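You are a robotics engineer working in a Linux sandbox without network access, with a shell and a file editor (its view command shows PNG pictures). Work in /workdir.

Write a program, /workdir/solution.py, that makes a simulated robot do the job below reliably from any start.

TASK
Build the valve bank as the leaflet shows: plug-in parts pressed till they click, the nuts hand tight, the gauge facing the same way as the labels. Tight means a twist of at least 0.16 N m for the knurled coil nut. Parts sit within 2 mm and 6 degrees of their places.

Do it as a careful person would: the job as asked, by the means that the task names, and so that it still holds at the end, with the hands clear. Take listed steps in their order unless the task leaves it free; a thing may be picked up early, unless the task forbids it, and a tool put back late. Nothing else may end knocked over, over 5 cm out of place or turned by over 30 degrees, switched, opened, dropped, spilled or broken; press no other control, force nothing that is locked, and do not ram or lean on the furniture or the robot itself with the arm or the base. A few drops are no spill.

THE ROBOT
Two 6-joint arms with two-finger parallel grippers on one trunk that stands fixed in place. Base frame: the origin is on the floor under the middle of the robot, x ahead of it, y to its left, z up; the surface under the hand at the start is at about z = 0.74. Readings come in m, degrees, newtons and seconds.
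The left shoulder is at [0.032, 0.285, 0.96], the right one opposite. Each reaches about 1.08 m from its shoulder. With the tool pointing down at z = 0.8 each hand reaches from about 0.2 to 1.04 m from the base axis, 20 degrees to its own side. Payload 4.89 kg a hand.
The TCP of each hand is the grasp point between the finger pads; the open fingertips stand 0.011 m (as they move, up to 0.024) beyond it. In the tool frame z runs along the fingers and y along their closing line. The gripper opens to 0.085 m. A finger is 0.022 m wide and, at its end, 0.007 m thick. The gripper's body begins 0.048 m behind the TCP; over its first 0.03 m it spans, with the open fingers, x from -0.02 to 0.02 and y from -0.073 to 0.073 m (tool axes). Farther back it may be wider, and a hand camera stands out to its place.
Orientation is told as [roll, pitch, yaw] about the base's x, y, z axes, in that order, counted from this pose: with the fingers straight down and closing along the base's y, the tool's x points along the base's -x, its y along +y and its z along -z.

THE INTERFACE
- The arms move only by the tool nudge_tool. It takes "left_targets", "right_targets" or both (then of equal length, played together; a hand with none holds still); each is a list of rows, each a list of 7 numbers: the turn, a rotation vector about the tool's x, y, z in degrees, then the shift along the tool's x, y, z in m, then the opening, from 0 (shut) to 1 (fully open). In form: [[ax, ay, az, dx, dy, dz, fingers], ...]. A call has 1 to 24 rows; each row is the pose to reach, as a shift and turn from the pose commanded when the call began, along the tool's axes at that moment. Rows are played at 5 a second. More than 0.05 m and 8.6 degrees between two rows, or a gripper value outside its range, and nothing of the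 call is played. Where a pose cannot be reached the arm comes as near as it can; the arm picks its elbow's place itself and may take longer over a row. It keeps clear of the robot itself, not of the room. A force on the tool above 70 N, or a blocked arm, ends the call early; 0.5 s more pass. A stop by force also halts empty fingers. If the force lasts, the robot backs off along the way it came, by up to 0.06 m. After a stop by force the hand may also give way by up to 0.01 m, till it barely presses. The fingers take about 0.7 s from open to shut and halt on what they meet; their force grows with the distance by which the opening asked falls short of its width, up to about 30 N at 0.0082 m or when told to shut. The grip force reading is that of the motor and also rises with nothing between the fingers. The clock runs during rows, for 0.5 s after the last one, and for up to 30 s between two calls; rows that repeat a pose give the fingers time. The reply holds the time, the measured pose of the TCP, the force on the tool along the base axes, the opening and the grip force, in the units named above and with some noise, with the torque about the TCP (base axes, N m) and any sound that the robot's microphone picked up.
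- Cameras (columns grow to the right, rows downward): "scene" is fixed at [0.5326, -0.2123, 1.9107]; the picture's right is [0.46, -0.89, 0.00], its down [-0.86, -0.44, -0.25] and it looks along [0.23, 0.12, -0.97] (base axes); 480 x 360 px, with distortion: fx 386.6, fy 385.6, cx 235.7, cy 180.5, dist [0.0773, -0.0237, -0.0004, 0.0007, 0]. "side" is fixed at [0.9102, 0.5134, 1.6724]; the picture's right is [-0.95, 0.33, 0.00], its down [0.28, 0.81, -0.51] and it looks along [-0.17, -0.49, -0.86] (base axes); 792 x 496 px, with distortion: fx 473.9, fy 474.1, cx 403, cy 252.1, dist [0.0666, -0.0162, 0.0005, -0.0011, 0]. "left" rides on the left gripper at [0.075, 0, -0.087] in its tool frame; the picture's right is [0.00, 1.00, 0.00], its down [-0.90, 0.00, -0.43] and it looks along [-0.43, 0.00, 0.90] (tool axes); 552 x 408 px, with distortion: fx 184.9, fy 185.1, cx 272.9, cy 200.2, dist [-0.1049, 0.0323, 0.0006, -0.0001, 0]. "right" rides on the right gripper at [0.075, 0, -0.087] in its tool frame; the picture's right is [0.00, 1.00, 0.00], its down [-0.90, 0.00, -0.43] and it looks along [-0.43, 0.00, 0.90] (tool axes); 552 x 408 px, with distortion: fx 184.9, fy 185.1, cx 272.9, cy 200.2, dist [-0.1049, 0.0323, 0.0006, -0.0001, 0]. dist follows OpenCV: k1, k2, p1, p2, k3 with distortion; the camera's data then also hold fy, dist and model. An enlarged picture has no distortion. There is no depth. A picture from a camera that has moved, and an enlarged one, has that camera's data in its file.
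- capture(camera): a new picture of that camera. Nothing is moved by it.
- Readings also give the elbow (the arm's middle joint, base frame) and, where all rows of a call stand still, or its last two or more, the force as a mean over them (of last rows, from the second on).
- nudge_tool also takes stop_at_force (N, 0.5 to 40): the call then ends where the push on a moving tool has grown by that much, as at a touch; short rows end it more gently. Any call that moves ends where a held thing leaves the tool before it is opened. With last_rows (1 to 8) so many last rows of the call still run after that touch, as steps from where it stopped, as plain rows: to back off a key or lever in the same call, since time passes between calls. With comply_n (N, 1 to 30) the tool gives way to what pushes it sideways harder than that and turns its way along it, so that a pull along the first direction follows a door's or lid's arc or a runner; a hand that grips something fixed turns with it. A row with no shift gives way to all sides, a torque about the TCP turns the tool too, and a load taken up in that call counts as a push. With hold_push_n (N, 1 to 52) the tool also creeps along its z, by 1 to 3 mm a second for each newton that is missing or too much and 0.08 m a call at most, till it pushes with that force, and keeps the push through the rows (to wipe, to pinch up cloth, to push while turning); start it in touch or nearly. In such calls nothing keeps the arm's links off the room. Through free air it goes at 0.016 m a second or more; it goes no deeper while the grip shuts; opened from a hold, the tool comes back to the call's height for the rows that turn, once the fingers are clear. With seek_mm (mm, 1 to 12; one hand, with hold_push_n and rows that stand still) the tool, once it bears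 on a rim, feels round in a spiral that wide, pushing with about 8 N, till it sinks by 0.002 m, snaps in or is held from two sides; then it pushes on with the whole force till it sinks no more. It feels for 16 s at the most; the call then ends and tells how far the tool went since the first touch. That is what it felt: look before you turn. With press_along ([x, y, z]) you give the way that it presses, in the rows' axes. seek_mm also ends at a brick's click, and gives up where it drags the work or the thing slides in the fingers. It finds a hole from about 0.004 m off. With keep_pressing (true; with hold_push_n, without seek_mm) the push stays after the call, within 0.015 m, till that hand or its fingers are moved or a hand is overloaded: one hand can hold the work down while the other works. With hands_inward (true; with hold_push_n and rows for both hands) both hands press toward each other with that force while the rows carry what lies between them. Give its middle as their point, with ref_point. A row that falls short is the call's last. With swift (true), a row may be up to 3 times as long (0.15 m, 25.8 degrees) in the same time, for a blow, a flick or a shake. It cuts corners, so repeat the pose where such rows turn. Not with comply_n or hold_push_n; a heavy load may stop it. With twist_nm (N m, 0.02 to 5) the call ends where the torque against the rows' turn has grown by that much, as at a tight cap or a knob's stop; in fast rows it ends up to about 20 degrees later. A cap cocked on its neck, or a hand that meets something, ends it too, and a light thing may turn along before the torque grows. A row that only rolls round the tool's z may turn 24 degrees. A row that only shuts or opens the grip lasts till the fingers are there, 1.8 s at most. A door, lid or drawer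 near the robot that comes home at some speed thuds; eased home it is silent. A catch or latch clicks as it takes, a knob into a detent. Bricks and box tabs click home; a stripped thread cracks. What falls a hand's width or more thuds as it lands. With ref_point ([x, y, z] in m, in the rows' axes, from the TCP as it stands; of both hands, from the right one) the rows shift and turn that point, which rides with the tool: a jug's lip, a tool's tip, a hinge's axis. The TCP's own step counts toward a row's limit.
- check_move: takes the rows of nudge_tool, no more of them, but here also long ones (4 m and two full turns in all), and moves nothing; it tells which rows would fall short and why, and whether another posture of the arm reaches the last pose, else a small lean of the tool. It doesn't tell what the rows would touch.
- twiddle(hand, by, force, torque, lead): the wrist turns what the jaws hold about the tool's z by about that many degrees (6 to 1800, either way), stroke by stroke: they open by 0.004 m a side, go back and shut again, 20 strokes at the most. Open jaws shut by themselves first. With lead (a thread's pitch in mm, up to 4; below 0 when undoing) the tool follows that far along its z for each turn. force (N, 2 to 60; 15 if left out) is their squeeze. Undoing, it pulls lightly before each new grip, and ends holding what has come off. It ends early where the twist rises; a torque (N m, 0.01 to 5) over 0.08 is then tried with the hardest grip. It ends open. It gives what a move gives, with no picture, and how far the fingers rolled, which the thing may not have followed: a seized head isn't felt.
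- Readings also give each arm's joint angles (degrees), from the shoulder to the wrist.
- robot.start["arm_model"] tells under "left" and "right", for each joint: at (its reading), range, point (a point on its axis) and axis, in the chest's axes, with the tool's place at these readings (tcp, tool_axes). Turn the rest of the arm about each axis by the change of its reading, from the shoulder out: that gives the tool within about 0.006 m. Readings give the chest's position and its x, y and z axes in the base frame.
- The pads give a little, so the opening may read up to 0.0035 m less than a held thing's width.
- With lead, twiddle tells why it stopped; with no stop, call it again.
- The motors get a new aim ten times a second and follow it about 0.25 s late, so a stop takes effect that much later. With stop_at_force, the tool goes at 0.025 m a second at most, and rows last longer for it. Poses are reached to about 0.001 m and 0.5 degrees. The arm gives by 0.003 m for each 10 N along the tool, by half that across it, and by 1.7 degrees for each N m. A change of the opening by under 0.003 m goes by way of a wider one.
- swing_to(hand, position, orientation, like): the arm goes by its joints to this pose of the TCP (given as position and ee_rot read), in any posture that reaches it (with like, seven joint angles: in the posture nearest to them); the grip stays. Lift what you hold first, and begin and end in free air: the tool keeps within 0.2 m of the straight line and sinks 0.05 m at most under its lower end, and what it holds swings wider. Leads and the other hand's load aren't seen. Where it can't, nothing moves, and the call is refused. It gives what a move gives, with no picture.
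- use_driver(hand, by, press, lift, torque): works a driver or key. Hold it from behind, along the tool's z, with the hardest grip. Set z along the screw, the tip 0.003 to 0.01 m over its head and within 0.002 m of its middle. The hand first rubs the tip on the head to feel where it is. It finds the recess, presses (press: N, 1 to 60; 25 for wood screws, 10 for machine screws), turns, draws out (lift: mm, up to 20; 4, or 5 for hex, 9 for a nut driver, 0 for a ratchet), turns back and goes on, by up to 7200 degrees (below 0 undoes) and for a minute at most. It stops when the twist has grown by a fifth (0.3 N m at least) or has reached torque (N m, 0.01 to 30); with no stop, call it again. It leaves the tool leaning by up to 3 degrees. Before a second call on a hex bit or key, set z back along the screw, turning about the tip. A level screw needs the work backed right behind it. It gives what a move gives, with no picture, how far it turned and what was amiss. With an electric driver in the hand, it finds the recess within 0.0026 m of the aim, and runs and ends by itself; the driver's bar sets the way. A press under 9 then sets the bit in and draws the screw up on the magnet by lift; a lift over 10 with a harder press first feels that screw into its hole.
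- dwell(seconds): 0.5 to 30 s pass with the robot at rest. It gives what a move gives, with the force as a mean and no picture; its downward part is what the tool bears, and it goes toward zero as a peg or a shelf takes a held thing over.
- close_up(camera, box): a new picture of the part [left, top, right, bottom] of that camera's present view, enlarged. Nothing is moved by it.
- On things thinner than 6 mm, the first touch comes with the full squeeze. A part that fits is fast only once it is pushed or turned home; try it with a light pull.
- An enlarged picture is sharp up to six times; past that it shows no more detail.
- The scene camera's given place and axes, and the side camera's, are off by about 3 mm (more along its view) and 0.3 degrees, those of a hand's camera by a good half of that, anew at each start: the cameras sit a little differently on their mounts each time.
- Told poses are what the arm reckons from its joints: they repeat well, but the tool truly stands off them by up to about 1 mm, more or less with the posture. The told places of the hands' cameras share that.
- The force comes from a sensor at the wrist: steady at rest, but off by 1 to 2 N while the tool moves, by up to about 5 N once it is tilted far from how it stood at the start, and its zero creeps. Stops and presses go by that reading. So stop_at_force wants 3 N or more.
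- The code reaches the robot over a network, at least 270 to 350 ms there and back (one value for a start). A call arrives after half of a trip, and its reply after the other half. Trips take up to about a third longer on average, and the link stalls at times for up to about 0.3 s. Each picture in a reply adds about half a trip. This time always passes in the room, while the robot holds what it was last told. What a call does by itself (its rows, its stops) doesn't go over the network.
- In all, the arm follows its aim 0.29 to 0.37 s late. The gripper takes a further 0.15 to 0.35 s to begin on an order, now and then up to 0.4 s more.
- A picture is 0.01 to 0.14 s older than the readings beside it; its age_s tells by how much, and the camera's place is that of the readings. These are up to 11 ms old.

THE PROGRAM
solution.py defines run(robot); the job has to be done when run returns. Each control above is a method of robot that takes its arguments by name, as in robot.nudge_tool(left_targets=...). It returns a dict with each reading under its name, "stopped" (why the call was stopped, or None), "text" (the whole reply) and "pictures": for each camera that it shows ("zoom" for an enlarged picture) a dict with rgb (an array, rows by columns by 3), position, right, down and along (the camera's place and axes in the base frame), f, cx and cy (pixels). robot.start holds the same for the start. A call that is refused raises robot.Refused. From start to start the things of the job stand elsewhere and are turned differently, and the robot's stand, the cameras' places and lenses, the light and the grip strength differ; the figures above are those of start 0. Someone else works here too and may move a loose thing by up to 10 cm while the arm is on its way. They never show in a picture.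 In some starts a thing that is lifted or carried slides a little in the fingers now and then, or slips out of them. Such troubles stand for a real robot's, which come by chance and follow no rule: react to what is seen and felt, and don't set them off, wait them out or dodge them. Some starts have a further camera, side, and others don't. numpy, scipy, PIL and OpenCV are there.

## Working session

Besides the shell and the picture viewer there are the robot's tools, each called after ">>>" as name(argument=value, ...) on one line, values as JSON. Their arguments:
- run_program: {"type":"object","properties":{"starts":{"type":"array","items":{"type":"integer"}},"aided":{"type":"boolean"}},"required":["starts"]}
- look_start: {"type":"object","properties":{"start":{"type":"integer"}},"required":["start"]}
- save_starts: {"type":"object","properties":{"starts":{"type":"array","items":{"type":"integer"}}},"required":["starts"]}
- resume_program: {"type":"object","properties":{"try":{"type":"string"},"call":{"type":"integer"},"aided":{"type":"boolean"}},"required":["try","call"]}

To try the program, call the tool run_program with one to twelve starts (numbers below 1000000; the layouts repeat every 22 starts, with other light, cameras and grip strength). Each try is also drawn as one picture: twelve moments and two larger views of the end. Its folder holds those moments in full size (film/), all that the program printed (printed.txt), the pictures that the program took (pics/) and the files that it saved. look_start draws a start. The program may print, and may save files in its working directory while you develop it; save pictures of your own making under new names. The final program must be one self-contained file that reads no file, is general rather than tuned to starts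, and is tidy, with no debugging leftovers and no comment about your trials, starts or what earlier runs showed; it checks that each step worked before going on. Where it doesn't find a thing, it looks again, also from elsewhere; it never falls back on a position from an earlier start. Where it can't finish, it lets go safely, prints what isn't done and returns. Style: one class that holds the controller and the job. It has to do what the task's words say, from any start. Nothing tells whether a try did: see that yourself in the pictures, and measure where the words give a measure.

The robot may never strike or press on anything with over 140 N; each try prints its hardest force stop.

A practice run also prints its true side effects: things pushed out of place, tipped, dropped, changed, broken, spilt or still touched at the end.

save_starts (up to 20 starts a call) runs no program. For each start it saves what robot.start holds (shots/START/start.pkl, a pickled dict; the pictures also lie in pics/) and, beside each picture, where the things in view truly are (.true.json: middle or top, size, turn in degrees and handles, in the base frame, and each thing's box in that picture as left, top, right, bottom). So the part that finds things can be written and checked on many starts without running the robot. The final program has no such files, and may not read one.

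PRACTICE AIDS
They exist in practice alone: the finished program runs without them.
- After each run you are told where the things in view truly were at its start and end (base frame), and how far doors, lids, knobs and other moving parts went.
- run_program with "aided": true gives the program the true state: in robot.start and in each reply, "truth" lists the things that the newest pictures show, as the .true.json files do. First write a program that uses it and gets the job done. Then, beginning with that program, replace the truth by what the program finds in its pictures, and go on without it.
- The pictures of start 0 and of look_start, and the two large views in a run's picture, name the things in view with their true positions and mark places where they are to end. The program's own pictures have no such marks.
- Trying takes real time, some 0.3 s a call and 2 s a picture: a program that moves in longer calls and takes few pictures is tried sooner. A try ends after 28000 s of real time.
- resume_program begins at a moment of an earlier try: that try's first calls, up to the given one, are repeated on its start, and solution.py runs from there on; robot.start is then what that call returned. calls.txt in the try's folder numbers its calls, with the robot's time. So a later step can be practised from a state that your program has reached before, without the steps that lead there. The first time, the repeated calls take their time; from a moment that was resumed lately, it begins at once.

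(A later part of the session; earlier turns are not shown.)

```bash
cd /workdir && cat src/g_job.py | sed -n 1,340p
```

```text
# ---------------------------------------------------------------- the controller and the job

PARKED = {hand: moved(DOWN, (0.45, 0.58 * side, 1.05)) for hand, side in SIDES.items()}
SURVEY = [(0.72, 0.08), (0.97, 0.08), (0.97, 0.34), (0.72, 0.34), (0.72, -0.44), (0.72, -0.18), (0.97, -0.18),
          (0.97, -0.44), (0.97, -0.66), (0.72, -0.66)]
SECOND_SURVEY = [(x, y) for row, y in enumerate((0.42, 0.2, -0.04, -0.3, -0.54, -0.74))
                 for x in (0.62, 0.84, 1.08)[::(-1) ** row]]
SLANTS = [(0, 0), (28, 0), (0, 25), (-28, 0), (0, -30)]
TIGHT, LEAD = 0.16, 1.5 * MM


class Assembler:
    """Finds the parts with the hand cameras and fits them to the manifold one by one, checking each."""

    def __init__(self, robot):
        self.robot, self.reading, self.hand = robot, robot.start, "right"
        self.gaps, self.free_force = dict.fromkeys(SIDES, FULL_GAP), np.zeros(3)
        self.lenses = {hand: robot.start["pictures"][hand] for hand in SIDES}
        self.offsets = {hand: (camera_pose(self.lenses[hand]) @ inverse(CAMERA) - self.tool(hand))[:3, 3]
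                        for hand in SIDES}
        self.mounts, self.bench = dict.fromkeys(SIDES, CAMERA), {}
        self.manifold, self.fixtures, self.area = None, [], None
        self.loose, self.load, self.fitted = [], None, 0
        self.clicks_due, self.pressed_again, self.suspects, self.failures = 0, False, [], []

    # -------- moving

    def tool(self, hand=None):
        hand = hand or self.hand
        pose = shift(*self.reading[hand + "_position"])
        pose[:3, :3] = Rotation.from_euler("xyz", self.reading[hand + "_ee_rot"], degrees=True).as_matrix()
        return pose @ DOWN

    def sense(self, name):
        return np.array(self.reading[f"{self.hand}_{name}"])

    def borne(self):
        """The force on the tool beyond what it felt when it last stood in free air."""
        return self.sense("wrist_force") - self.free_force

    def call(self, control, **arguments):
        self.reading = getattr(self.robot, control)(**arguments)
        for sound in re.findall("snap|pop", str(self.reading.get("heard"))):
            self.clicks_due = max(self.clicks_due + (1 if sound == "pop" else -1), 0)

    def play(self, poses, gaps=None, **options):
        """Takes the tool through the poses. Returns why it was stopped, if it was."""
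        gaps = [self.gaps[self.hand]] * len(poses) if gaps is None else gaps
        self.gaps[self.hand] = gaps[-1]
        origins = [self.tool(), *poses]
        for first in range(0, len(poses), 24):
            steps = [inverse(origins[first]) @ pose for pose in poses[first:first + 24]]
            rows = [np.r_[rotation_between(np.eye(4), step), step[:3, 3], np.clip(gap / FULL_GAP, 0, 1)].tolist()
                    for step, gap in zip(steps, gaps[first:])]
            self.call("nudge_tool", **{self.hand + "_targets": rows}, **options)
            if self.reading["stopped"]:
                break
        return self.reading["stopped"]

    def move(self, goal):
        self.play(straight(self.tool(), goal))

    def settle(self, goal, within=0.6 * MM):
        for _ in range(3):
            if length((self.tool() - goal)[:3, 3]) > within or length(rotation_between(self.tool(), goal)) > 0.8:
                before = self.sense("wrist_force")
                self.move(goal)
                if length(self.sense("wrist_force") - before) > 9:
                    raise Trouble("the hand meets something")

    def lower(self, goal, step, force=5, via=None):
        """Goes to the goal unless something is touched. Returns how far above the goal the tool ended."""
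        corners = [self.tool(), goal] if via is None else [self.tool(), via, goal]
        self.play([pose for a, b in zip(corners, corners[1:]) for pose in straight(a, b, step)], stop_at_force=force)
        self.check_grip()
        return (self.tool() - goal)[2, 3]

    def relieve(self, force):
        """Backs off till the tool presses down with about that force at most."""
        if self.borne()[2] > force + 2:
            self.move(moved(self.tool(), Z * 0.35 * MM * (self.borne()[2] - force)))

    def fingers(self, gap):
        self.play([self.tool()], [gap])

    def rise(self):
        start = self.tool()
        self.play(straight(start, gate(start), 0.01) + straight(gate(start), hover(start)))

    def travel(self, goal, gap=None):
        """Goes to the goal by a free way, with the fingers set to the gap if one is given."""
        maps, load = height_maps(self.things()), np.zeros((0, 3))
        if self.load:
            load = carry(self.load.pose, SHAPES[self.load.kind].skin)
        elif gap is not None and abs(gap - self.gaps[self.hand]) > MM:
            self.fingers(gap)
        for _ in range(3):
            start = self.tool()
            if length((start - goal)[:3, 3]) < 0.012 and length(rotation_between(start, goal)) < 8:
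                self.settle(goal, 1.5 * MM)
                self.free_force = self.sense("wrist_force")
                return
            poses = route(maps, self.hand, start, goal, self.sense("finger_gap"), load)
            if poses is None:
                raise Trouble("there is no free way")
            stopped = self.play(poses)
            self.check_grip()
            if stopped:
                raise Trouble(stopped)
        raise Trouble("the arm falls short")

    def use(self, hand):
        if hand != self.hand:
            self.travel(PARKED[self.hand])
            self.hand = hand

    # -------- seeing

    def seat(self, step):
        return self.manifold @ STEPS[step][1]

    def fixed(self, count=None):
        """The (shape, pose) of the fixtures and of the parts of so many steps, by default those that are fitted."""
        steps = range(self.fitted if count is None else count)
        return self.fixtures + [(SHAPES[STEPS[step][0]], self.seat(step)) for step in steps]

    def things(self, but=None):
        return self.fixed() + things_of(part for part in self.loose if part is not but)

    def on_manifold(self, part):
        middle = carry(inverse(self.manifold) @ part.pose, SHAPES[part.kind].middle)
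        return (np.abs(middle[:2]) < MANIFOLD.hull.max(0)[:2]).all()

    def look(self, point, radius):
        """An enlarged picture of what lies within the radius of the point."""
        lens = self.lenses[self.hand]
        size = np.array(np.shape(lens["rgb"])[1::-1])
        local = carry(inverse(self.tool() @ CAMERA), point)
        pixel = cv2.projectPoints(local[None], np.zeros(3), np.zeros(3), np.diag([lens["f"], lens["f"], 1.0]),
                                  np.array(lens["dist"], float))[0].ravel() + (lens["cx"], lens["cy"])
        half = np.clip(radius * lens["f"] * length(local) / local[2] ** 2 / size[1], 1 / 12, 0.49) * size
        pixel = np.clip(pixel, half, size - half)
        picture = self.robot.close_up(camera=self.hand, box=[int(edge) for edge in (*(pixel - half), *(pixel + half))])
        picture = picture["pictures"]["zoom"]
        tool = moved(camera_pose(picture) @ inverse(CAMERA), -self.offsets[self.hand])
        view = make_view(picture, tool @ self.mounts[self.hand])
        view.hand, view.tool, view.blockers = self.hand, tool, [(gripper(round(self.sense("finger_gap") / MM)), tool)]
        return view

    def look_at(self, form, pose):
        return self.look(carry(pose, form.middle), 1.2 * form.radius + 0.012)

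    def locate(self, view, form, pose, spread, reaches=(22, 15, 10, 6, 4, 3, 2, 2)):
        """Fits a shape to a close view, minding what else is known to stand in the way."""
        held = [(SHAPES[self.load.kind], view.tool @ self.load.pose)] if self.load else []
        return fit(among([view], self.things() + held, form, pose), form, pose, spread, reaches=reaches)

    def measure_mount(self):
        """How the camera truly sits on the gripper, from the open finger pads, and how well they showed."""
        view = self.look(self.tool()[:3, 3], 0.05)
        view.pose, view.eye, view.blockers = CAMERA, CAMERA[:3, 3], []
        pads, share = fit([view], shape(*pad_solids(FULL_GAP), spacing=0.5), np.eye(4), (2, 2, 2, 0.15, 0.15, 0.15),
                          reaches=(14, 10, 6, 4, 3, 2, 2))
        return inverse(pads) @ CAMERA, share

    def overlook(self, place, distance=0.33, slant=(0, 0)):
        """A wide view of the bench around the place, from above or at a slant, or None where no camera gets there."""
        point = np.array([*place[:2], TABLE])
        self.use("left" if point[1] > (-0.1 if self.hand == "left" else 0.05) else "right")
        maps = height_maps(self.things())
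        for tilt in range(slant[1], 50, 5):
            pose = turn(X, slant[0]) @ turn(Y, -tilt) @ DOWN
            pose = moved(pose, point - distance * (pose @ turn(Y, -9))[:3, 2] - (pose @ CAMERA)[:3, 3])
            if reachable(self.hand, pose, 20) and route(maps, self.hand, self.tool(), pose, FULL_GAP):
                self.travel(pose, FULL_GAP)
                return self.look(point, distance / 2)
        return None

    def views_of(self, places, distance=0.33, slants=SLANTS[:1]):
        views = [view for place in places for slant in slants if (view := self.overlook(place, distance, slant))]
        for view in views:
            view.paint = paints(view, self.bench[view.hand])
        return views

    def survey(self):
        """Calibrates the cameras and finds the fixtures and the loose parts."""
        self.use("left")
        views, mounts = [], {hand: [] for hand in SIDES}
        for place in SURVEY:
            views.append(self.overlook(place))
            mounts[self.hand].append(self.measure_mount())
        for hand in SIDES:
            best = [mount for mount, _ in sorted(mounts[hand], key=lambda found: -found[1])[:3]]
            self.mounts[hand] = min(best, key=lambda mount: sum(length((mount - other)[:3, 3]) for other in best))
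            self.bench[hand] = bench_colour([view for view in views if view.hand == hand])
        for view in views:
            view.pose = view.tool @ self.mounts[view.hand]
            view.eye, view.paint = view.pose[:3, 3], paints(view, self.bench[view.hand])
        if not self.find_fixtures(views):
            views += self.views_of(SECOND_SURVEY)
            if not self.find_fixtures(views):
                raise LookupError("the manifold or the leaflet is nowhere to be seen")
        self.loose = spot(views, self.missing(), self.fixed())
        self.area = np.array([pose[:3, 3] for _, pose in self.things()])
        self.search_widely()

    def find_fixtures(self, views):
        self.manifold = find_fixture(views, MANIFOLD, TABLE + 0.028, TABLE + 0.028, range(-60, 61, 3))
        leaflet = None if self.manifold is None else find_leaflet(views, self.manifold)
        found = [(MANIFOLD, self.manifold), (LEAFLET, leaflet)] + [
            (form, find_fixture(views, form, TABLE, TABLE + level, range(-90, 90, 6)))
            for form, level in ((RACK, 0.012), (HOLDER, 0.018))]
        self.fixtures = [(form, pose) for form, pose in found if pose is not None]
        return leaflet is not None

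    def missing(self):
        """The kinds of the parts that are neither fitted nor known to lie somewhere."""
        kinds = Counter(kind for kind, _ in STEPS[self.fitted:])
        return list((kinds - Counter(part.kind for part in self.loose)).elements())

    def search(self, views):
        """Finds the loose parts in these views afresh."""
        for number, (form, pose) in enumerate(self.fixtures):
            if form is RACK or form is HOLDER:
                self.fixtures[number] = form, follow_fixture(views, form, pose)
        known = self.loose
        self.loose = [part for part in known if not showing(views, SHAPES[part.kind], part.pose)]
        self.loose += spot(views, self.missing(), self.things(), known)

    def search_widely(self):
        """Looks over the whole bench, and again from elsewhere, while a part is missing."""
        for places, distance in ((SURVEY, 0.33), (SECOND_SURVEY, 0.3)):
            if self.missing():
                self.search(self.views_of(places, distance))

    def take_stock(self):
        """Looks from all sides at the place where something went wrong, and at where the hand had been before."""
        *earlier, last = self.suspects or [self.tool()[:3, 3]]
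        earlier = [place for place in earlier[:1] if length((place - last)[:2]) > 0.08]
        self.search(self.views_of([last], 0.29, SLANTS) + self.views_of(earlier))
        self.search_widely()

    # -------- taking and setting down

    def check_grip(self):
        width = self.load.grip.width if self.load else 0
        if self.sense("finger_gap") < min(width - 6 * MM, 0.6 * width + 2 * MM):
            kind, self.load = self.load.kind, None
            self.suspects.append(self.tool()[:3, 3])
            raise Trouble(f"the {kind} has slipped out of the fingers")

    def examine(self, part):
        """Measures the part from close by. Returns its pose, or raises Trouble if it isn't there."""
        form, starts = SHAPES[part.kind], [part.pose]
        view = self.look_at(form, part.pose)
        if KINDS[part.kind].symmetry == 60 and part.pose[2, 2] > 0.9 and not part.examined:
            starts = [part.pose @ turn(Z, yaw) for yaw in range(-30, 30, 10)]
        if part.kind == "blanking block" and not part.examined:
            starts.append(flipped(part.kind, part.pose))
        spread = (3, 3, 2, 4, 4, 5) if part.tumbled else (4, 4, 1, 0, 0, 5)
        pose, share = best_of(self.locate(view, form, start, spread) for start in starts)
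        part.examined = True
        if share < 0.45 or share < 0.7 and length((pose - part.pose)[:3, 3]) > 3 * MM:
            raise Trouble(f"the {part.kind} isn't where it was")
        return pose

    def take(self, move):
        """Picks up the part of a move. Returns False if it lies otherwise than planned for."""
        part, grip = move.part, move.grip
        part.pose, self.suspects = move.source, [move.source[:3, 3]]
        self.use(move.hand)
        self.travel(hover(part.pose @ grip.pose), grip.width + 2 * move.taking)
        planned, part.pose = part.pose, self.examine(part)
        if length((part.pose - planned)[:3, 3]) > 3 * MM or length(rotation_between(planned, part.pose)) > 4:
            before, now = (carry(pose, SHAPES[part.kind].hull)[:, 2].min() for pose in (planned, part.pose))
            part.pose = moved(part.pose, Z * (before - now) * (abs(before - now) < 2.5 * MM))
            return False
        goal = moved(part.pose @ grip.pose, -Z * grip.sink)
        self.settle(hover(goal), 1.5 * MM)
        if self.lower(goal, 5 * MM, 6, gate(goal)) > 2.5 * MM + grip.sink:
            raise Trouble(f"the fingers touch something on the way to the {part.kind}")
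        if self.reading["stopped"]:
            self.relieve(-1)
        else:
            self.settle(goal, 0.9 * MM)
        part.pose = self.examine(part)
        if length((squared(inverse(self.tool()) @ part.pose, grip) @ grip.pose)[:3, 3]) > 3.5 * MM:
            raise Trouble(f"the {part.kind} has moved between the fingers")
        self.fingers(0)
        if not -4.5 * MM < self.sense("finger_gap") - grip.width < 2.5 * MM:
            raise Trouble(f"the fingers haven't closed on the {part.kind} as they should")
        pose = squared(inverse(self.tool()) @ part.pose, grip)
        self.loose = [other for other in self.loose if other is not part]
        lay_well = abs(part.pose[2, 2]) > 0.9 and not part.tumbled and not self.on_manifold(part)
        self.load = Record(kind=part.kind, grip=grip, pose=pose, shown=pose, share=0.7, taken_at=self.tool(),
                           homes=[part.pose] if lay_well else [])
        self.load.shown, self.load.share = self.follow_slip(0 if part.tumbled else 0.014)
        self.rise()
        self.check_grip()
        return True

    def follow_slip(self, least=0.004):
        """Compares how the part shows in the fingers with how it did, and allows for a slip of over so many radians.

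        Returns its pose in the tool frame as it shows now, and how well it shows.
        """
        load, form = self.load, SHAPES[self.load.kind]
        view = self.look_at(form, self.tool() @ load.pose)

        def seen(guess):
            pose, found = fit([view], form, view.tool @ guess, (1.5, 0.3, 1.5, 0.3, 3, 0.3), view.tool,
                              (16, 11, 8, 6, 4, 3, 2, 2))
            return inverse(view.tool) @ pose, found

        shown, share = seen(load.shown)
        if share < 0.8 * load.share:
            pivot = carry(load.pose, load.grip.centre[:3, 3])
            guesses = [moved(turned(load.shown, Y * angle, pivot), (x * MM, 0, z * MM))
                       for angle, x, z in product((-12, 0, 12), (-4, 0, 4), (-3, 0, 3, 6))]
            shown, share = best_of(map(seen, [shown] + guesses))
        if share < 0.6 * load.share:
            load.homes = []
            raise Trouble(f"the {load.kind} has slipped far in the fingers")
        now, first = (unit(carry(view.tool @ pose, form.hull) - view.eye) for pose in (shown, load.shown))
        if length(now - first).mean() > least:
            load.pose, load.shown = shown @ inverse(load.shown) @ load.pose, shown
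        return shown, share

    def has_room(self, maps, tool):
        return reachable(self.hand, tool, 7) and hand_clear(maps, tool, self.load.grip.width, 1)

    def bring(self, pose, height):
        """Brings the held part to that height above the pose, allowing for any slip on the way."""
        self.travel(moved(pose @ inverse(self.load.pose), height * Z))
        self.follow_slip()
        if not self.has_room(height_maps(self.things()), moved(pose @ inverse(self.load.pose), 2 * MM * Z)):
            raise Trouble(f"the {self.load.kind} has slipped so that the hand has no room")
```

```bash
cd /workdir && cat src/g_job.py | sed -n 340,660p
```

```text
    def held_fast(self):
        """Whether the held part resists a light pull."""
        before = min(self.borne()[2], 0)
        for _ in range(4):
            self.move(moved(self.tool(), 1.5 * MM * Z))
            self.check_grip()
            if self.borne()[2] < before - 3:
                self.move(moved(self.tool(), -2.5 * MM * Z))
                return True
        return False

    def let_go(self, slack):
        self.relieve(4)
        gap, self.load = self.load.grip.width + 2 * slack, None
        self.fingers(gap)
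        self.rise()

    def set_down(self, move):
        pose, kind = move.target.pose, self.load.kind
        self.bring(pose, HOVER)
        self.suspects.append(pose[:3, 3])
        goal = pose @ inverse(self.load.pose)
        self.settle(moved(goal, HOVER * Z), MM)
        if self.lower(moved(goal, 4 * MM * Z), 5 * MM) > 3 * MM:
            raise Trouble(f"something is in the way where the {kind} was to be set down")
        self.lower(moved(goal, -4 * MM * Z), MM, 3)
        drift = (self.tool() - goal)[:3, 3] * [1, 1, 0]
        self.let_go(move.leaving)
        self.loose.append(loose_part(kind, moved(pose, drift), move.target.tumbled))

    def put_back(self):
        """Sets the held part down where it came from, or else on a free place, by touch."""
        load, maps = self.load, height_maps(self.things())
        places = free_places(maps, self.area)
        stops = stopovers(loose_part(load.kind, load.taken_at @ load.pose), places)
        poses = load.homes + [stop.pose for stop in sorted(stops, key=lambda stop: stop.cost)]
        low = carry(load.taken_at @ load.pose, SHAPES[load.kind].hull)[:, 2].min()
        goals = [pose @ inverse(load.pose) for pose in poses]
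        goals += [moved(load.taken_at, place - [*load.taken_at[:2, 3], low]) for place in places]
        for goal in goals:
            if reachable(self.hand, np.array([goal, hover(goal)])).all() and goal[2, 2] < -0.5:
                if tier := best_fit(maps, self.hand, [moved(goal, 3 * MM * Z)], load.grip.width):
                    self.suspects = [self.suspects[-1], (goal @ load.pose)[:3, 3]]
                    self.travel(moved(goal, HOVER * Z))
                    self.lower(moved(goal, -5 * MM * Z), 2.2 * MM, 3)
                    return self.let_go(tier.slack)
        self.travel(hover(load.taken_at))
        self.lower(load.taken_at, 2 * MM, 3)
        self.let_go(3 * MM)

    # -------- fitting

    def align(self, step):
        """The manifold's pose as it shows from where the hand is now."""
        view = self.look(self.seat(step)[:3, 3] * [1, 1, 0] + Z * (self.manifold[2, 3] + 0.01), 0.075)
        starts = [self.manifold @ shift(x * MM, y * MM) for x, y in ((0, 0), (-1, -1), (-1, 1), (1, -1), (1, 1))]
        manifold, share = best_of(self.locate(view, MANIFOLD, start, (1, 1, 1, 0.1, 0.1, 0.15), (4, 3, 2, 2))
                                  for start in starts)
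        return manifold if share > 0.6 else self.manifold

    def feel_down(self, goal, step, home):
        """Lowers the held part, giving way to what guides it sideways, till it is home or gets no farther.

        Returns the height above the goal at which it ended.
        """
        above = before = np.inf
        while above > home and not before - above < MM:
            before, above = above, self.lower(goal, step, 4)
            goal = moved(goal, ((self.tool() - goal)[:3, 3] + 0.15 * MM * self.borne()) * [1, 1, 0])
        return above

    def enter(self, step, move):
        """Brings the held part into its hole or onto its pins. Returns the tool's height for the seat."""
        kind, place = self.load.kind, inverse(self.manifold) @ move.target.pose
        entry = KINDS[kind].entry - (move.target.pose - self.seat(step))[2, 3]
        home = entry - 1.5 * MM if KINDS[kind].clicks or kind == "nut" else 2.5 * MM
        for attempt in range(3):
            self.bring(self.manifold @ place, entry + 0.016)
            goal = self.align(step) @ place @ inverse(self.load.pose)
            if self.lower(moved(goal, (entry + 3 * MM) * Z), 5 * MM) > 3 * MM:
                raise Trouble(f"something is in the way of the {kind}")
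            self.settle(moved(goal, (entry + 3 * MM) * Z))
            self.free_force = self.sense("wrist_force")
            above = self.feel_down(goal, 3 * MM if kind == "coil" else 1.2 * MM, home)
            if above > home and attempt and kind != "gasket":
                self.play([self.tool()] * 3, hold_push_n=8, seek_mm=4, press_along=(-Z @ goal[:3, :3]).tolist())
                self.check_grip()
                above = (self.tool() - goal)[2, 3]
            if above < home or self.held_fast():
                return goal[2, 3]
            self.move(moved(self.tool(), (entry + 0.016 - (self.tool() - goal)[2, 3]) * Z))
        raise Trouble(f"the {kind} doesn't go in")

    def press(self, lowest):
        """Presses down in small steps till the part clicks, or the force or the tool's height forbids more."""
        for _ in range(16):
            if self.clicks_due and self.borne()[2] < 24 and self.tool()[2, 3] > lowest:
                self.play([moved(self.tool(), -1.5 * MM * Z)] * 3)

    def press_on_top(self, step):
        """Presses a part that stands in its place home with the fingertips."""
        height, gap = KINDS[STEPS[step][0]].top
        maps = height_maps([thing for thing in self.things() if not np.array_equal(thing[1], self.seat(step))])
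        choices = grips([X, Y], gap, height * Z, 0, LEANS[:4], aside=9)
        hand, poses, _ = easiest(maps, [[self.seat(step) @ grip.pose] for grip in choices], gap * MM)
        self.use(hand)
        self.travel(moved(poses[0], HOVER * Z), gap * MM)
        goal = self.align(step) @ inverse(self.manifold) @ poses[0]
        self.settle(moved(goal, HOVER * Z))
        self.lower(moved(goal, -2 * MM * Z), 2 * MM, 4)
        self.press(goal[2, 3] - 5 * MM)
        self.rise()

    def height_in_seat(self, step, pose):
        """How far above this pose the step's part stands, as seen from where the hand is."""
        kind, form = STEPS[step][0], SHAPES[STEPS[step][0]]
        pose = self.align(step) @ inverse(self.manifold) @ pose
        view = self.look_at(form, pose)
        for height in np.arange(0, KINDS[kind].entry + 2 * MM, 3 * MM):
            seen, share = self.locate(view, form, moved(pose, height * Z), (0.6, 0.6, 0.8, 0.5, 0.5, 2), (5, 4, 3, 2, 2))
            if share > 0.58 and length(rotation_between(pose, seen)) < 4:
                return (seen - pose)[2, 3]
        raise Trouble(f"the {kind} isn't in its place")

    def twist_about(self, pose):
        return (self.sense("ft_torque") + np.cross((self.tool() - pose)[:3, 3], self.sense("wrist_force")))[2]

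    def screw_down(self, step):
        """Turns the nut down stroke by stroke till it takes more than the twist asked for."""
        seat = self.seat(step)
        hand, poses, slack = widest_stroke(height_maps(self.fixed(step) + things_of(self.loose)), seat)
        self.use(hand)
        self.travel(moved(poses[0], 0.025 * Z), NUT_WIDTH + 2 * slack)
        correction = self.align(step) @ inverse(self.manifold)
        poses = [moved(correction @ pose, Z * (MM + LEAD * ROW_TURN / 360 * (len(poses) - number)))
                 for number, pose in enumerate(poses)]
        if self.lower(poses[0], 4 * MM) > 2 * MM:
            raise Trouble("the fingers touch something on the way to the nut")

        def reached():
            return np.argmin([length(rotation_between(self.tool(), pose)) for pose in poses[:-1]])

        options, twists = dict(hold_push_n=3, press_along=(-Z @ poses[0][:3, :3]).tolist()), [0]
        for _ in range(int(3200 / ROW_TURN / (len(poses) - 1)) + 6):
            self.settle(poses[0], 0.8 * MM)
            self.fingers(0)
            if abs(self.sense("finger_gap") - NUT_WIDTH) > 4 * MM:
                raise Trouble("the nut isn't between the fingers")
            firm = "torque" in str(self.play(poses[1:], **options))
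            if firm:  # The wrist swings back after such a stop, and the nut must not be left with a turn that way.
                self.play(poses[reached() + 1:][:4])
            twist = self.twist_about(seat)
            self.fingers(NUT_WIDTH + 2 * slack)
            twists.append(max(twist - self.twist_about(seat), 1.3 * TIGHT * firm))
            if min(twists[-2:]) > 1.25 * TIGHT or min(twists[-6:]) > 0.65 * TIGHT and max(twists[-6:]) > TIGHT:
                return self.rise()
            self.play(poses[reached()::-1])
            options = dict(twist_nm=1.3 * TIGHT)
        raise Trouble("the nut doesn't get tight")

    def install(self, step, move):
        self.suspects.append(self.seat(step)[:3, 3])
        height = self.enter(step, move)
        if KINDS[self.load.kind].clicks:
            self.press(height - 2 * MM)
        if self.load.kind == "nut":
            self.relieve(2)
            start, axis = self.tool(), (self.tool() @ self.load.pose)[:3, 3]
            self.play([turned(start, -Z * angle, axis) for angle in np.arange(7.5, 91, 7.5)],
                      hold_push_n=3, press_along=(-Z @ start[:3, :3]).tolist())
        self.let_go(move.leaving)
        self.pressed_again = False
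        self.secure(step, self.seat(step))

    def secure(self, step, pose, in_sight=True):
        """Finishes a part that stands at its seat and makes sure that it sits there and that all around is latched."""
        kind, self.fitted = STEPS[step][0], step + 1
        try:
            if kind == "nut":
                self.screw_down(step)
            elif not in_sight:
                self.press_on_top(step)
            for attempt in range(3):
                if self.height_in_seat(step, pose) < 1.4 * MM:
                    break
                if attempt == 2:
                    raise Trouble(f"the {kind} doesn't go home")
                self.press_on_top(step)
            for other in topmost(step)[:3]:
                if self.clicks_due:
                    self.press_on_top(other)
        except (Trouble, self.robot.Refused):
            self.fitted = step
            self.loose.append(loose_part(kind, pose, tumbled=True))
            raise

    # -------- the job

    def plan_for(self, part, goals, things, spare=True):
        maps, tools = height_maps(things), {hand: self.tool(hand) for hand in SIDES}
        between = stopovers(part, free_places(maps, self.area), self.seat(len(STEPS) - 1))
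        attempt = partial(plan, maps, part, goals, between, tools, self.failures)
        return attempt() or (attempt(spare=True) if spare else None)

    def shift_aside(self, part):
        """Sets a part down where it is in no one's way and the finished bank isn't in its way."""
        places = free_places(height_maps(self.fixed(len(STEPS)) + things_of(self.loose)), self.area)
        goals = stopovers(part, places)
        move = self.plan_for(part, goals, self.things(but=part)) if goals else None
        if move and self.take(move):
            self.set_down(move)
        return move is not None

    def hemmed_in(self, kind):
        """A part of another kind that lies on the manifold, or one that the bank would fence in by its step."""
        for part in self.loose:
            if not part.accessible and length((part.pose - self.manifold)[:2, 3]) < 0.3:
                step = max(number for number, (other, _) in enumerate(STEPS) if other == part.kind)
                things = self.fixed(step) + things_of(other for other in self.loose if other.kind in dict(STEPS[step + 1:]))
                if (part.kind != kind if self.on_manifold(part)
                        else not self.plan_for(part, seatings(part.kind, self.seat(step)), things, spare=False)):
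                    return part
                part.accessible = True
        return None

    def advance(self, step):
        """Makes one move toward the step."""
        kind = STEPS[step][0]
        if all(part.kind != kind for part in self.loose):
            self.search_widely()
        parts = [part for part in self.loose if part.kind == kind]
        if not parts:
            raise LookupError(f"no {kind} is to be seen")
        for part in parts:
            pose = stands_at(part, self.seat(step))
            if pose is not None and (kind == "nut" or not self.pressed_again):
                self.loose = [other for other in self.loose if other is not part]
                self.pressed_again, self.suspects = True, [pose[:3, 3]]
                return self.secure(step, pose, in_sight=False)
        if hemmed := self.hemmed_in(kind):
            if self.shift_aside(hemmed):
                return
            hemmed.accessible = True
        parts = [part for part in parts if self.on_manifold(part)] or parts
        moves = [self.plan_for(part, seatings(kind, self.seat(step)), self.things(but=part)) for part in parts]
        move = min(filter(None, moves), key=lambda move: move.cost, default=None)
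        if move is None:
            self.make_room(parts[0])
        elif self.take(move):
            finish = partial(self.install, step) if move.target.seat else self.set_down
            finish(move)

    def make_room(self, part):
        """Moves the nearest neighbour of a part that the fingers can't get round."""
        def distance(other):
            return length(carry(other.pose, SHAPES[other.kind].middle) - carry(part.pose, SHAPES[part.kind].middle))

        self.suspects = [part.pose[:3, 3]]
        if not any(self.shift_aside(other) for other in sorted(self.loose, key=distance) if 0 < distance(other) < 0.15):
            raise Trouble(f"the hands can't get at the {part.kind}")

    def withdraw(self):
        """Frees the hand: what it holds is put back unless it is fast, and it leaves upward."""
        if self.load and self.held_fast():
            self.let_go(4 * MM)
        elif self.load:
            self.move(moved(self.tool(), 0.015 * Z))
            self.put_back()
        elif self.tool()[2, 3] < TABLE + 0.16:
            self.fingers(self.sense("finger_gap") + 6 * MM * (self.sense("gripper_force") > 5))
            self.rise()

    def complete(self, step):
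        """Works at a step till it is done, taking stock after each mishap."""
        kind, shaken = STEPS[step][0], False
        self.clicks_due, self.pressed_again, self.failures = int(KINDS[kind].clicks), False, []
        for _ in range(30):
            try:
                if shaken:
                    self.withdraw()
                    self.take_stock()
                    shaken = False
                self.advance(step)
            except (Trouble, self.robot.Refused) as trouble:
                print(f"Step {step + 1}, {kind}: {trouble}")
                self.failures.append((self.hand, self.tool()))
                shaken = True
            if self.fitted > step or len(self.failures) > 10:
                break
        if self.fitted <= step:
            raise LookupError(f"the {kind} can't be fitted")

    def run(self):
        try:
            self.survey()
            for step in range(len(STEPS)):
                self.complete(step)
        except (LookupError, Trouble, self.robot.Refused) as trouble:
            print(f"Stopped: {trouble}")
        for finish in (self.withdraw, lambda: self.travel(PARKED[self.hand])):
            with suppress(Trouble, self.robot.Refused):
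                finish()
        undone = [kind for kind, _ in STEPS[self.fitted:]]
        print("Not done: " + ", ".join(undone) if undone else "The valve bank is built.")


def run(robot):
    Assembler(robot).run()
```

```bash
cd /workdir && cat src/f_plan.py
```

```text
# ---------------------------------------------------------------- keeping clear of things

Trouble = RuntimeError
MAP_CORNER, MAP_SIZE = np.array([0.4, -1.0]), np.array([1000, 1750])
FITS = [Record(room=9, slack=6 * MM, cost=0), Record(room=5, slack=5 * MM, cost=0.15),
        Record(room=3, slack=3.5 * MM, cost=0.45), Record(room=1, slack=2 * MM, cost=1.3)]
TRAVEL_ROOM, ARM_RADIUS = 15, 45
GATE, HOVER = 0.02, 0.045
ROW_SHIFT, ROW_TURN = 0.04, 8


def cells(points):
    return np.clip(np.round((points[..., :2] - MAP_CORNER) / MM).astype(int), 0, MAP_SIZE - 1)


def height_maps(things):
    """For each margin in mm, the height in each 1 mm cell of the (shape, pose) things widened by that margin."""
    heights = np.full(MAP_SIZE, TABLE, np.float32)
    for form, pose in things:
        extra = 8 * MM if form is LEAFLET else 0
        for corners, planes in zip(form.corners, form.planes):
            corners, planes = carry(pose, corners), planes @ inverse(pose)
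            low, high = cells(corners.min(0) - extra), cells(corners.max(0) + extra) + 1
            places = np.mgrid[low[0]:high[0], low[1]:high[1]].transpose(1, 2, 0) * MM + MAP_CORNER
            rise = np.where(np.abs(planes[:, 2]) < 1e-4, 1e-4, planes[:, 2])
            levels = (extra - places @ planes[:, :2].T - planes[:, 3]) / rise
            top, window = levels[..., rise > 0].min(-1), heights[low[0]:high[0], low[1]:high[1]]
            np.maximum(window, top, out=window, where=top >= levels[..., rise < 0].max(-1))
    maps, reached = {0: heights}, 0
    for room in sorted([tier.room for tier in FITS] + [TRAVEL_ROOM, ARM_RADIUS]):
        outline = cv2.MORPH_RECT if room == ARM_RADIUS else cv2.MORPH_ELLIPSE
        maps[room] = cv2.dilate(maps[reached], cv2.getStructuringElement(outline, (2 * (room - reached) + 1,) * 2))
        reached = room
    return maps


def height_over(heights, points):
    return points[..., 2] - heights[tuple(np.moveaxis(cells(points), -1, 0))]


@lru_cache(maxsize=None)
def gripper_points(gap_mm):
    form = gripper(gap_mm)
    return np.vstack([form.hull, form.points[::2], form.skin])


def arm_clear(maps, hand, pose):
    arm = posture(hand, pose)
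    forearm_end = arm.knuckle + WRIST_ASIDE * arm.outer
    links = [(arm.wrist + 0.04 * pose[:3, 2], arm.wrist - 0.03 * pose[:3, 2]), (arm.wrist, arm.knuckle - 0.03 * arm.outward),
             (arm.knuckle, forearm_end + 0.03 * arm.outer), (forearm_end, arm.elbow)]
    return height_over(maps[ARM_RADIUS], np.vstack([np.linspace(a, b, 8) for a, b in links])).min() > (ARM_RADIUS + 10) * MM


def hand_clear(maps, pose, gap, room):
    """Whether the gripper has that much room beside it, and beneath all but its fingers."""
    points = gripper_points(round(gap / MM))
    beneath = np.where(points[:, 2] > tip_reach(gap) - 0.03, 0, room * MM)
    return (height_over(maps[room], carry(pose, points)) > beneath).all()


def gate(pose):
    """The tool's pose once it has left this one by the steepest way up that runs along the finger pads."""
    return moved(pose, GATE * unit(Z - pose[2, 1] * pose[:3, 1]))


def hover(pose):
    return moved(gate(pose), (HOVER - GATE) * Z)


def best_fit(maps, hand, poses, width):
    """The roomiest of the FITS with which the fingers can open at all these tool poses and leave the first."""
    poses = [*poses, gate(poses[0])]
    if all(arm_clear(maps, hand, pose) for pose in poses):
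        for tier in FITS:
            if all(hand_clear(maps, pose, gap, tier.room) for pose in poses for gap in (width + 2 * tier.slack, width)):
                return tier
    return None


def easiest(maps, options, width):
    """Of several lists of tool poses, the one that a hand can best take: that hand, the poses and the fingers' slack."""
    def strain(option):
        arm = posture(option[0], np.array(option[1]))
        return angle_of(-option[1][0][2, 2]) / 20 + np.mean(np.maximum(1 - arm.bend / 25, 0) + np.abs(arm.roll) / 900)

    for hand, poses in sorted(product(SIDES, options), key=strain):
        if reachable(hand, np.array([*poses, hover(poses[0])])).all():
            if tier := best_fit(maps, hand, poses[::3] + poses[-1:], width):
                return hand, poses, tier.slack
    raise Trouble("no hand has room there")


def widest_stroke(maps, seat):
    """The hand, the tool poses and the fingers' slack for the best stroke that turns a nut at this seat."""
    for span in (176, 128, 88, 48):
        strokes = [[seat @ turn(Z, middle + span / 2 - angle) @ grip.pose for angle in range(0, span + 1, ROW_TURN)]
                   for grip in nut_grips([Y], LEANS[:5]) for middle in range(-60, 61, 15)]
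        with suppress(Trouble):
            return easiest(maps, strokes, NUT_WIDTH)
    raise Trouble("no hand has room to turn the nut")


def straight(a, b, step=ROW_SHIFT, degrees=ROW_TURN):
    """The poses after a on the straight way to b."""
    count = int(max(length((b - a)[:3, 3]) / step, length(rotation_between(a, b)) / degrees)) + 1
    return [blend(a, b, share) for share in np.arange(1, count + 1) / count]


def glide(hand, a, b):
    """Like straight, but the way round that the arm's last joint allows."""
    rolls = posture(hand, np.array([a, b])).roll

    def poses(count):
        return [with_roll(hand, frame(Y, (a + (b - a) * share)[:3, 2], (a + (b - a) * share)[:3, 3]),
                          np.interp(share, (0, 1), rolls)) for share in np.linspace(0, 1, count + 1)]

    rough = poses(8)
    turning = max(length(rotation_between(*pair)) for pair in zip(rough, rough[1:])) * 8
    return poses(int(max(length((b - a)[:3, 3]) / ROW_SHIFT, turning / ROW_TURN) * 1.05) + 1)[1:]


def route(maps, hand, start, goal, gap, load=np.zeros((0, 3))):
    """A free way for the tool: up, across over all loose things and down. load holds points of what it carries."""
    points = np.vstack([gripper_points(round(gap / MM)), load])
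    lowest = TABLE + (0.08 if length((goal - start)[:2, 3]) > 0.03 else 0)

    def via(end, level, inward):
        return moved(end, Z * max(level - carry(end, points)[:, 2].min(), 0) - inward * posture(hand, end).ahead)

    def free(poses, room, beneath):
        return reachable(hand, np.array(poses), 7).all() and all(
            height_over(maps[room], carry(pose, points)).min() > beneath and arm_clear(maps, hand, pose) for pose in poses)

    @lru_cache(maxsize=None)
    def leaves(number, level, inward):
        end = (start, goal)[number]
        above = via(end, level, inward)
        return free([above], TRAVEL_ROOM, 0.01) and (not inward or free(straight(end, above, 5 * MM), 3, 0))

    pulls = (0, 0.02, 0.05, 0.1, 0.2)
    for level, first, second in sorted(product(lowest + np.arange(0, 0.25, 0.015), pulls, pulls), key=sum):
        if leaves(0, level, first) and leaves(1, level, second):
            a, b = via(start, level, first), via(goal, level, second)
            across = glide(hand, a, b)
            if free(across + [blend(p, q, 0.5) for p, q in zip([a] + across, across)], TRAVEL_ROOM, 0.01):
                return [*straight(start, a), a, *across, b, *straight(b, goal)]
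    return None


# ---------------------------------------------------------------- planning a part's way to its place

def free_places(maps, area):
    """A few places within the area's corners with room to set a part down, those that both arms reach first."""
    inside = cv2.fillConvexPoly(np.zeros(MAP_SIZE, np.uint8), cv2.convexHull(cells(area)[:, ::-1].astype(np.int32)), 1)
    room = cv2.distanceTransform(np.uint8(maps[0] < TABLE + MM), cv2.DIST_L2, 3)[::10, ::10] * MM
    inland = cv2.distanceTransform(inside, cv2.DIST_L2, 3)[::10, ::10] * MM
    places = np.indices(room.shape).transpose(1, 2, 0) * 0.01 + MAP_CORNER
    left, right = (np.maximum(length(places - SHOULDER[:2] * [1, side]) - 0.85, 0) for side in SIDES.values())
    merit = np.minimum(room, 0.08) + np.minimum(inland, 0.05) - right - left / 2
    merit[(room < 0.045) | (inland == 0)] = -np.inf
    chosen = []
    while len(chosen) < 5 and np.isfinite(merit.max()):
        chosen.append(places[np.unravel_index(merit.argmax(), merit.shape)])
        merit[length(places - chosen[-1]) < 0.08] = -np.inf
    return [np.array([*place, TABLE]) for place in chosen]


def stop_at(pose, cost=0, seat=False, tumbled=False):
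    """A pose in which a part is taken or let go."""
    return Record(pose=pose, cost=cost, seat=seat, tumbled=tumbled)


def stopovers(part, places, hole=None):
    """The poses in which a part may be set down on its way: on a steady side, else as it lies now.

    The gauge may also stand loosely in its hole.
    """
    shunned = {"gasket": [1], "coil": [0], "nut": [0], "silencer": [1, 0.5], "coupling": [1, 0.5, 1], "gauge": [0]}
    rests = [(*rest, cost, False) for rest, cost in zip(KINDS[part.kind].rests, shunned.get(part.kind, [0, 0.3, 0.3]))]
    if all(part.pose[2, :3] @ down > -0.99 for down, *_ in rests):
        rests.append((-part.pose[2, :3], 360, 1.5, True))
    stops = [stop_at(resting(SHAPES[part.kind], down, place, yaw), cost + 0.03 * number, tumbled=tumbled)
             for down, period, cost, tumbled in rests for number, place in enumerate(places) for yaw in range(0, period, 20)]
    if part.kind == "gauge" and hole is not None:
        stops += [stop_at(hole @ shift(z=5 * MM) @ turn(Z, yaw), 0.6, tumbled=True) for yaw in range(15, 360, 15)]
    return stops


def seatings(kind, seat):
    """The poses in which a part may be let go at its seat."""
    lift = {"gasket": 2 * MM, "nut": 8 * MM}.get(kind, 0)
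    return [stop_at(seat @ shift(z=lift) @ turn(Z, yaw), seat=True) for yaw in range(0, 360, KINDS[kind].symmetry)]


def flipped(kind, pose):
    return pose @ shift(*SHAPES[kind].middle) @ turn(X, 180) @ shift(*-SHAPES[kind].middle)


def likenesses(part):
    """The poses that the part could equally be said to have. A round one gets a grip that closes on a level."""
    poses = [part.pose, flipped(part.kind, part.pose)] if KINDS[part.kind].reversible else [part.pose]
    if abs(part.pose[2, 2]) < 0.99 and KINDS[part.kind].symmetry < 90:
        poses = [pose @ turn(Z, wrap(np.degrees(np.arctan2(pose[2, 1], pose[2, 0])), 15)) for pose in poses]
    return poses


def stands_at(part, seat):
    """The pose that a loose part has when pressed home, if it stands where it begins to go onto this seat."""
    kind = KINDS[part.kind]
    for pose in likenesses(part):
        local = inverse(seat) @ pose
        yaw = wrap(heading(local[:3, 0]), kind.symmetry)
        if (length(local[:2, 3]) < 3 * MM and abs(local[2, 3]) < kind.entry + 2.5 * MM and local[2, 2] > 0.96
                and (kind.symmetry < 90 or abs(yaw) < 4)):
            return seat @ turn(Z, yaw * (kind.symmetry < 90))
    return None


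def stroke(kind, stop):
    """The poses that the part takes in the fingers at this stop: a nut is given its first turn on the stem."""
    return [stop.pose @ turn(Z, -angle) for angle in ((0, 30, 60, 90) if stop.seat and kind == "nut" else (0,))]


def grip_costs(maps, kind, choices, stop, hand, tool, failures):
    """How much each grip is to be shunned at a stop, if the fingertips have room there at all."""
    tools = np.array(stroke(kind, stop))[:, None] @ choices.poses
    tips = choices.tips @ stop.pose[:3, :3].T + stop.pose[:3, 3]
    tilt, slope = angle_of(-tools[0, :, 2, 2]), np.abs(tools[0, :, 2, 1]) * (not stop.seat)
    index = np.flatnonzero((tilt < 58) & (slope < 0.66) & (height_over(maps[1], tips).min(1) > 0))
    tools, tilt, slope = tools[:, index], tilt[index], slope[index]
    both = np.concatenate([tools, shift(z=HOVER + stop.seat * KINDS[kind].entry / 2) @ tools[:1]])
    arm, turns, places = posture(hand, both), tools[0, :, :3, :3], tools[0, :, :3, 3]
    costs = stop.cost + choices.costs[index] / 2 + (tilt / 45) ** 2 * (1 if stop.seat else 0.5)
    costs += np.maximum(1 - arm.bend.min(0) / 32, 0) + 0.1 * (arm.roll[0] / 90) ** 2 + 0.2 * (arm.lean[0] / 45) ** 2
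    costs += (slope > 0.22) * (0.3 + 2 * slope)
    if tool is not None:
        costs += 0.001 * angle_of(turns[:, :, 1] @ tool[:3, 1]) + 0.1 * (length(places - tool[:3, 3]) > 0.08)
    for pose in (pose for other, pose in failures if other == hand):
        alike = (turns * pose[:3, :3]).sum((1, 2)) > 1 + 2 * np.cos(np.radians(18))
        costs += 0.35 * alike * (length((places - pose[:3, 3])[:, :2]) < 0.04)
    everywhere = np.full(len(choices.poses), np.inf, np.float32)
    everywhere[index] = np.where(reachable(hand, both).all(0), costs, np.inf)
    return everywhere


@lru_cache(maxsize=None)
def grip_choices(kind, spare):
    """The grips for a kind of part, with their poses, costs and fingertip corners as arrays."""
    ways = [*KINDS[kind].grips, *(spare_grips(kind) if spare else ())]
    tips = [carry(grip.pose, box((-0.011, 0.011), np.outer((-1, 1), grip.width / 2 + np.array([2, 9]) * MM).ravel(),
                                 [tip_reach(grip.width + 4 * MM)])) for grip in ways]
    return Record(grips=ways, poses=np.array([grip.pose for grip in ways]), tips=np.array(tips),
                  costs=np.array([grip.cost for grip in ways]))


def cheapest_moves(costs, starts, goals):
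    """The cheapest way from one of the first so many stops to one of the last so many, in up to four moves.

    costs tells for each stop what each hold costs there. Returns the way's cost and its (stop, hold, stop) moves.
    """
    reached, layers = np.where(np.arange(len(costs)) < starts, 0, np.inf).astype(np.float32), []
    while len(layers) < 4 and min((total for _, _, total in layers), default=np.inf) > reached.min() + 1:
        holding = reached[:, None] + costs
        arriving = holding.min(0) + costs + 1
        reached = arriving.min(1)
        layers.append((holding, arriving, reached[-goals:].min()))
    last = int(np.argmin([total for _, _, total in layers] or [0]))
    if not layers or np.isinf(layers[last][2]):
        return np.inf, []
    target, moves = len(costs) - goals + layers[last][1][-goals:].min(1).argmin(), []
    for holding, arriving, _ in layers[last::-1]:
        hold = arriving[target].argmin()
        moves.insert(0, (holding[:, hold].argmin(), hold, target))
        target = moves[0][0]
    return layers[last][2], moves


def plan(maps, part, goals, between, tools, failures=(), spare=False):
    """The first move on the best way that brings a part to one of the goals, by way of the stops between if need be.

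    Grips are tested in full against the things around only once they lie on the best way. tools holds each hand's
    pose, failures the hands and tool poses with which something has gone wrong.
    """
    starts, form = [stop_at(pose) for pose in likenesses(part)], SHAPES[part.kind]
    stops, choices, fits = starts + between + goals, grip_choices(part.kind, spare), {}
    holds = list(product(SIDES, choices.grips))
    costs = np.array([np.concatenate([
        grip_costs(maps, part.kind, choices, stop, hand, tools[hand] if number < len(starts) else None, failures)
        for hand in SIDES]) for number, stop in enumerate(stops)])

    def passes(stop, hold):
        if (stop, hold) in fits:
            return True
        hand, grip = holds[hold]
        poses = [pose @ grip.pose for pose in stroke(part.kind, stops[stop])]
        fits[stop, hold] = best_fit(maps, hand, poses, grip.width)
        costs[stop, hold] += fits[stop, hold].cost if fits[stop, hold] else np.inf
        return False

    for _ in range(2000):
        cost, moves = cheapest_moves(costs, len(starts), len(goals))
        if not moves:
            return None
        if not all([passes(stop, hold) for source, hold, target in moves for stop in (source, target)]):
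            continue
        source, hold, target = moves[0]
        hand, grip = holds[hold]
        ends = hover(stops[source].pose @ grip.pose), moved(stops[target].pose @ grip.pose, HOVER * Z)
        if route(maps, hand, *ends, grip.width, carry(inverse(grip.pose), form.skin)):
            return Record(part=part, hand=hand, grip=grip, source=stops[source].pose, target=stops[target], cost=cost,
                          taking=fits[source, hold].slack, leaving=fits[target, hold].slack, moves=len(moves))
        costs[target, hold] = np.inf
    return None
```

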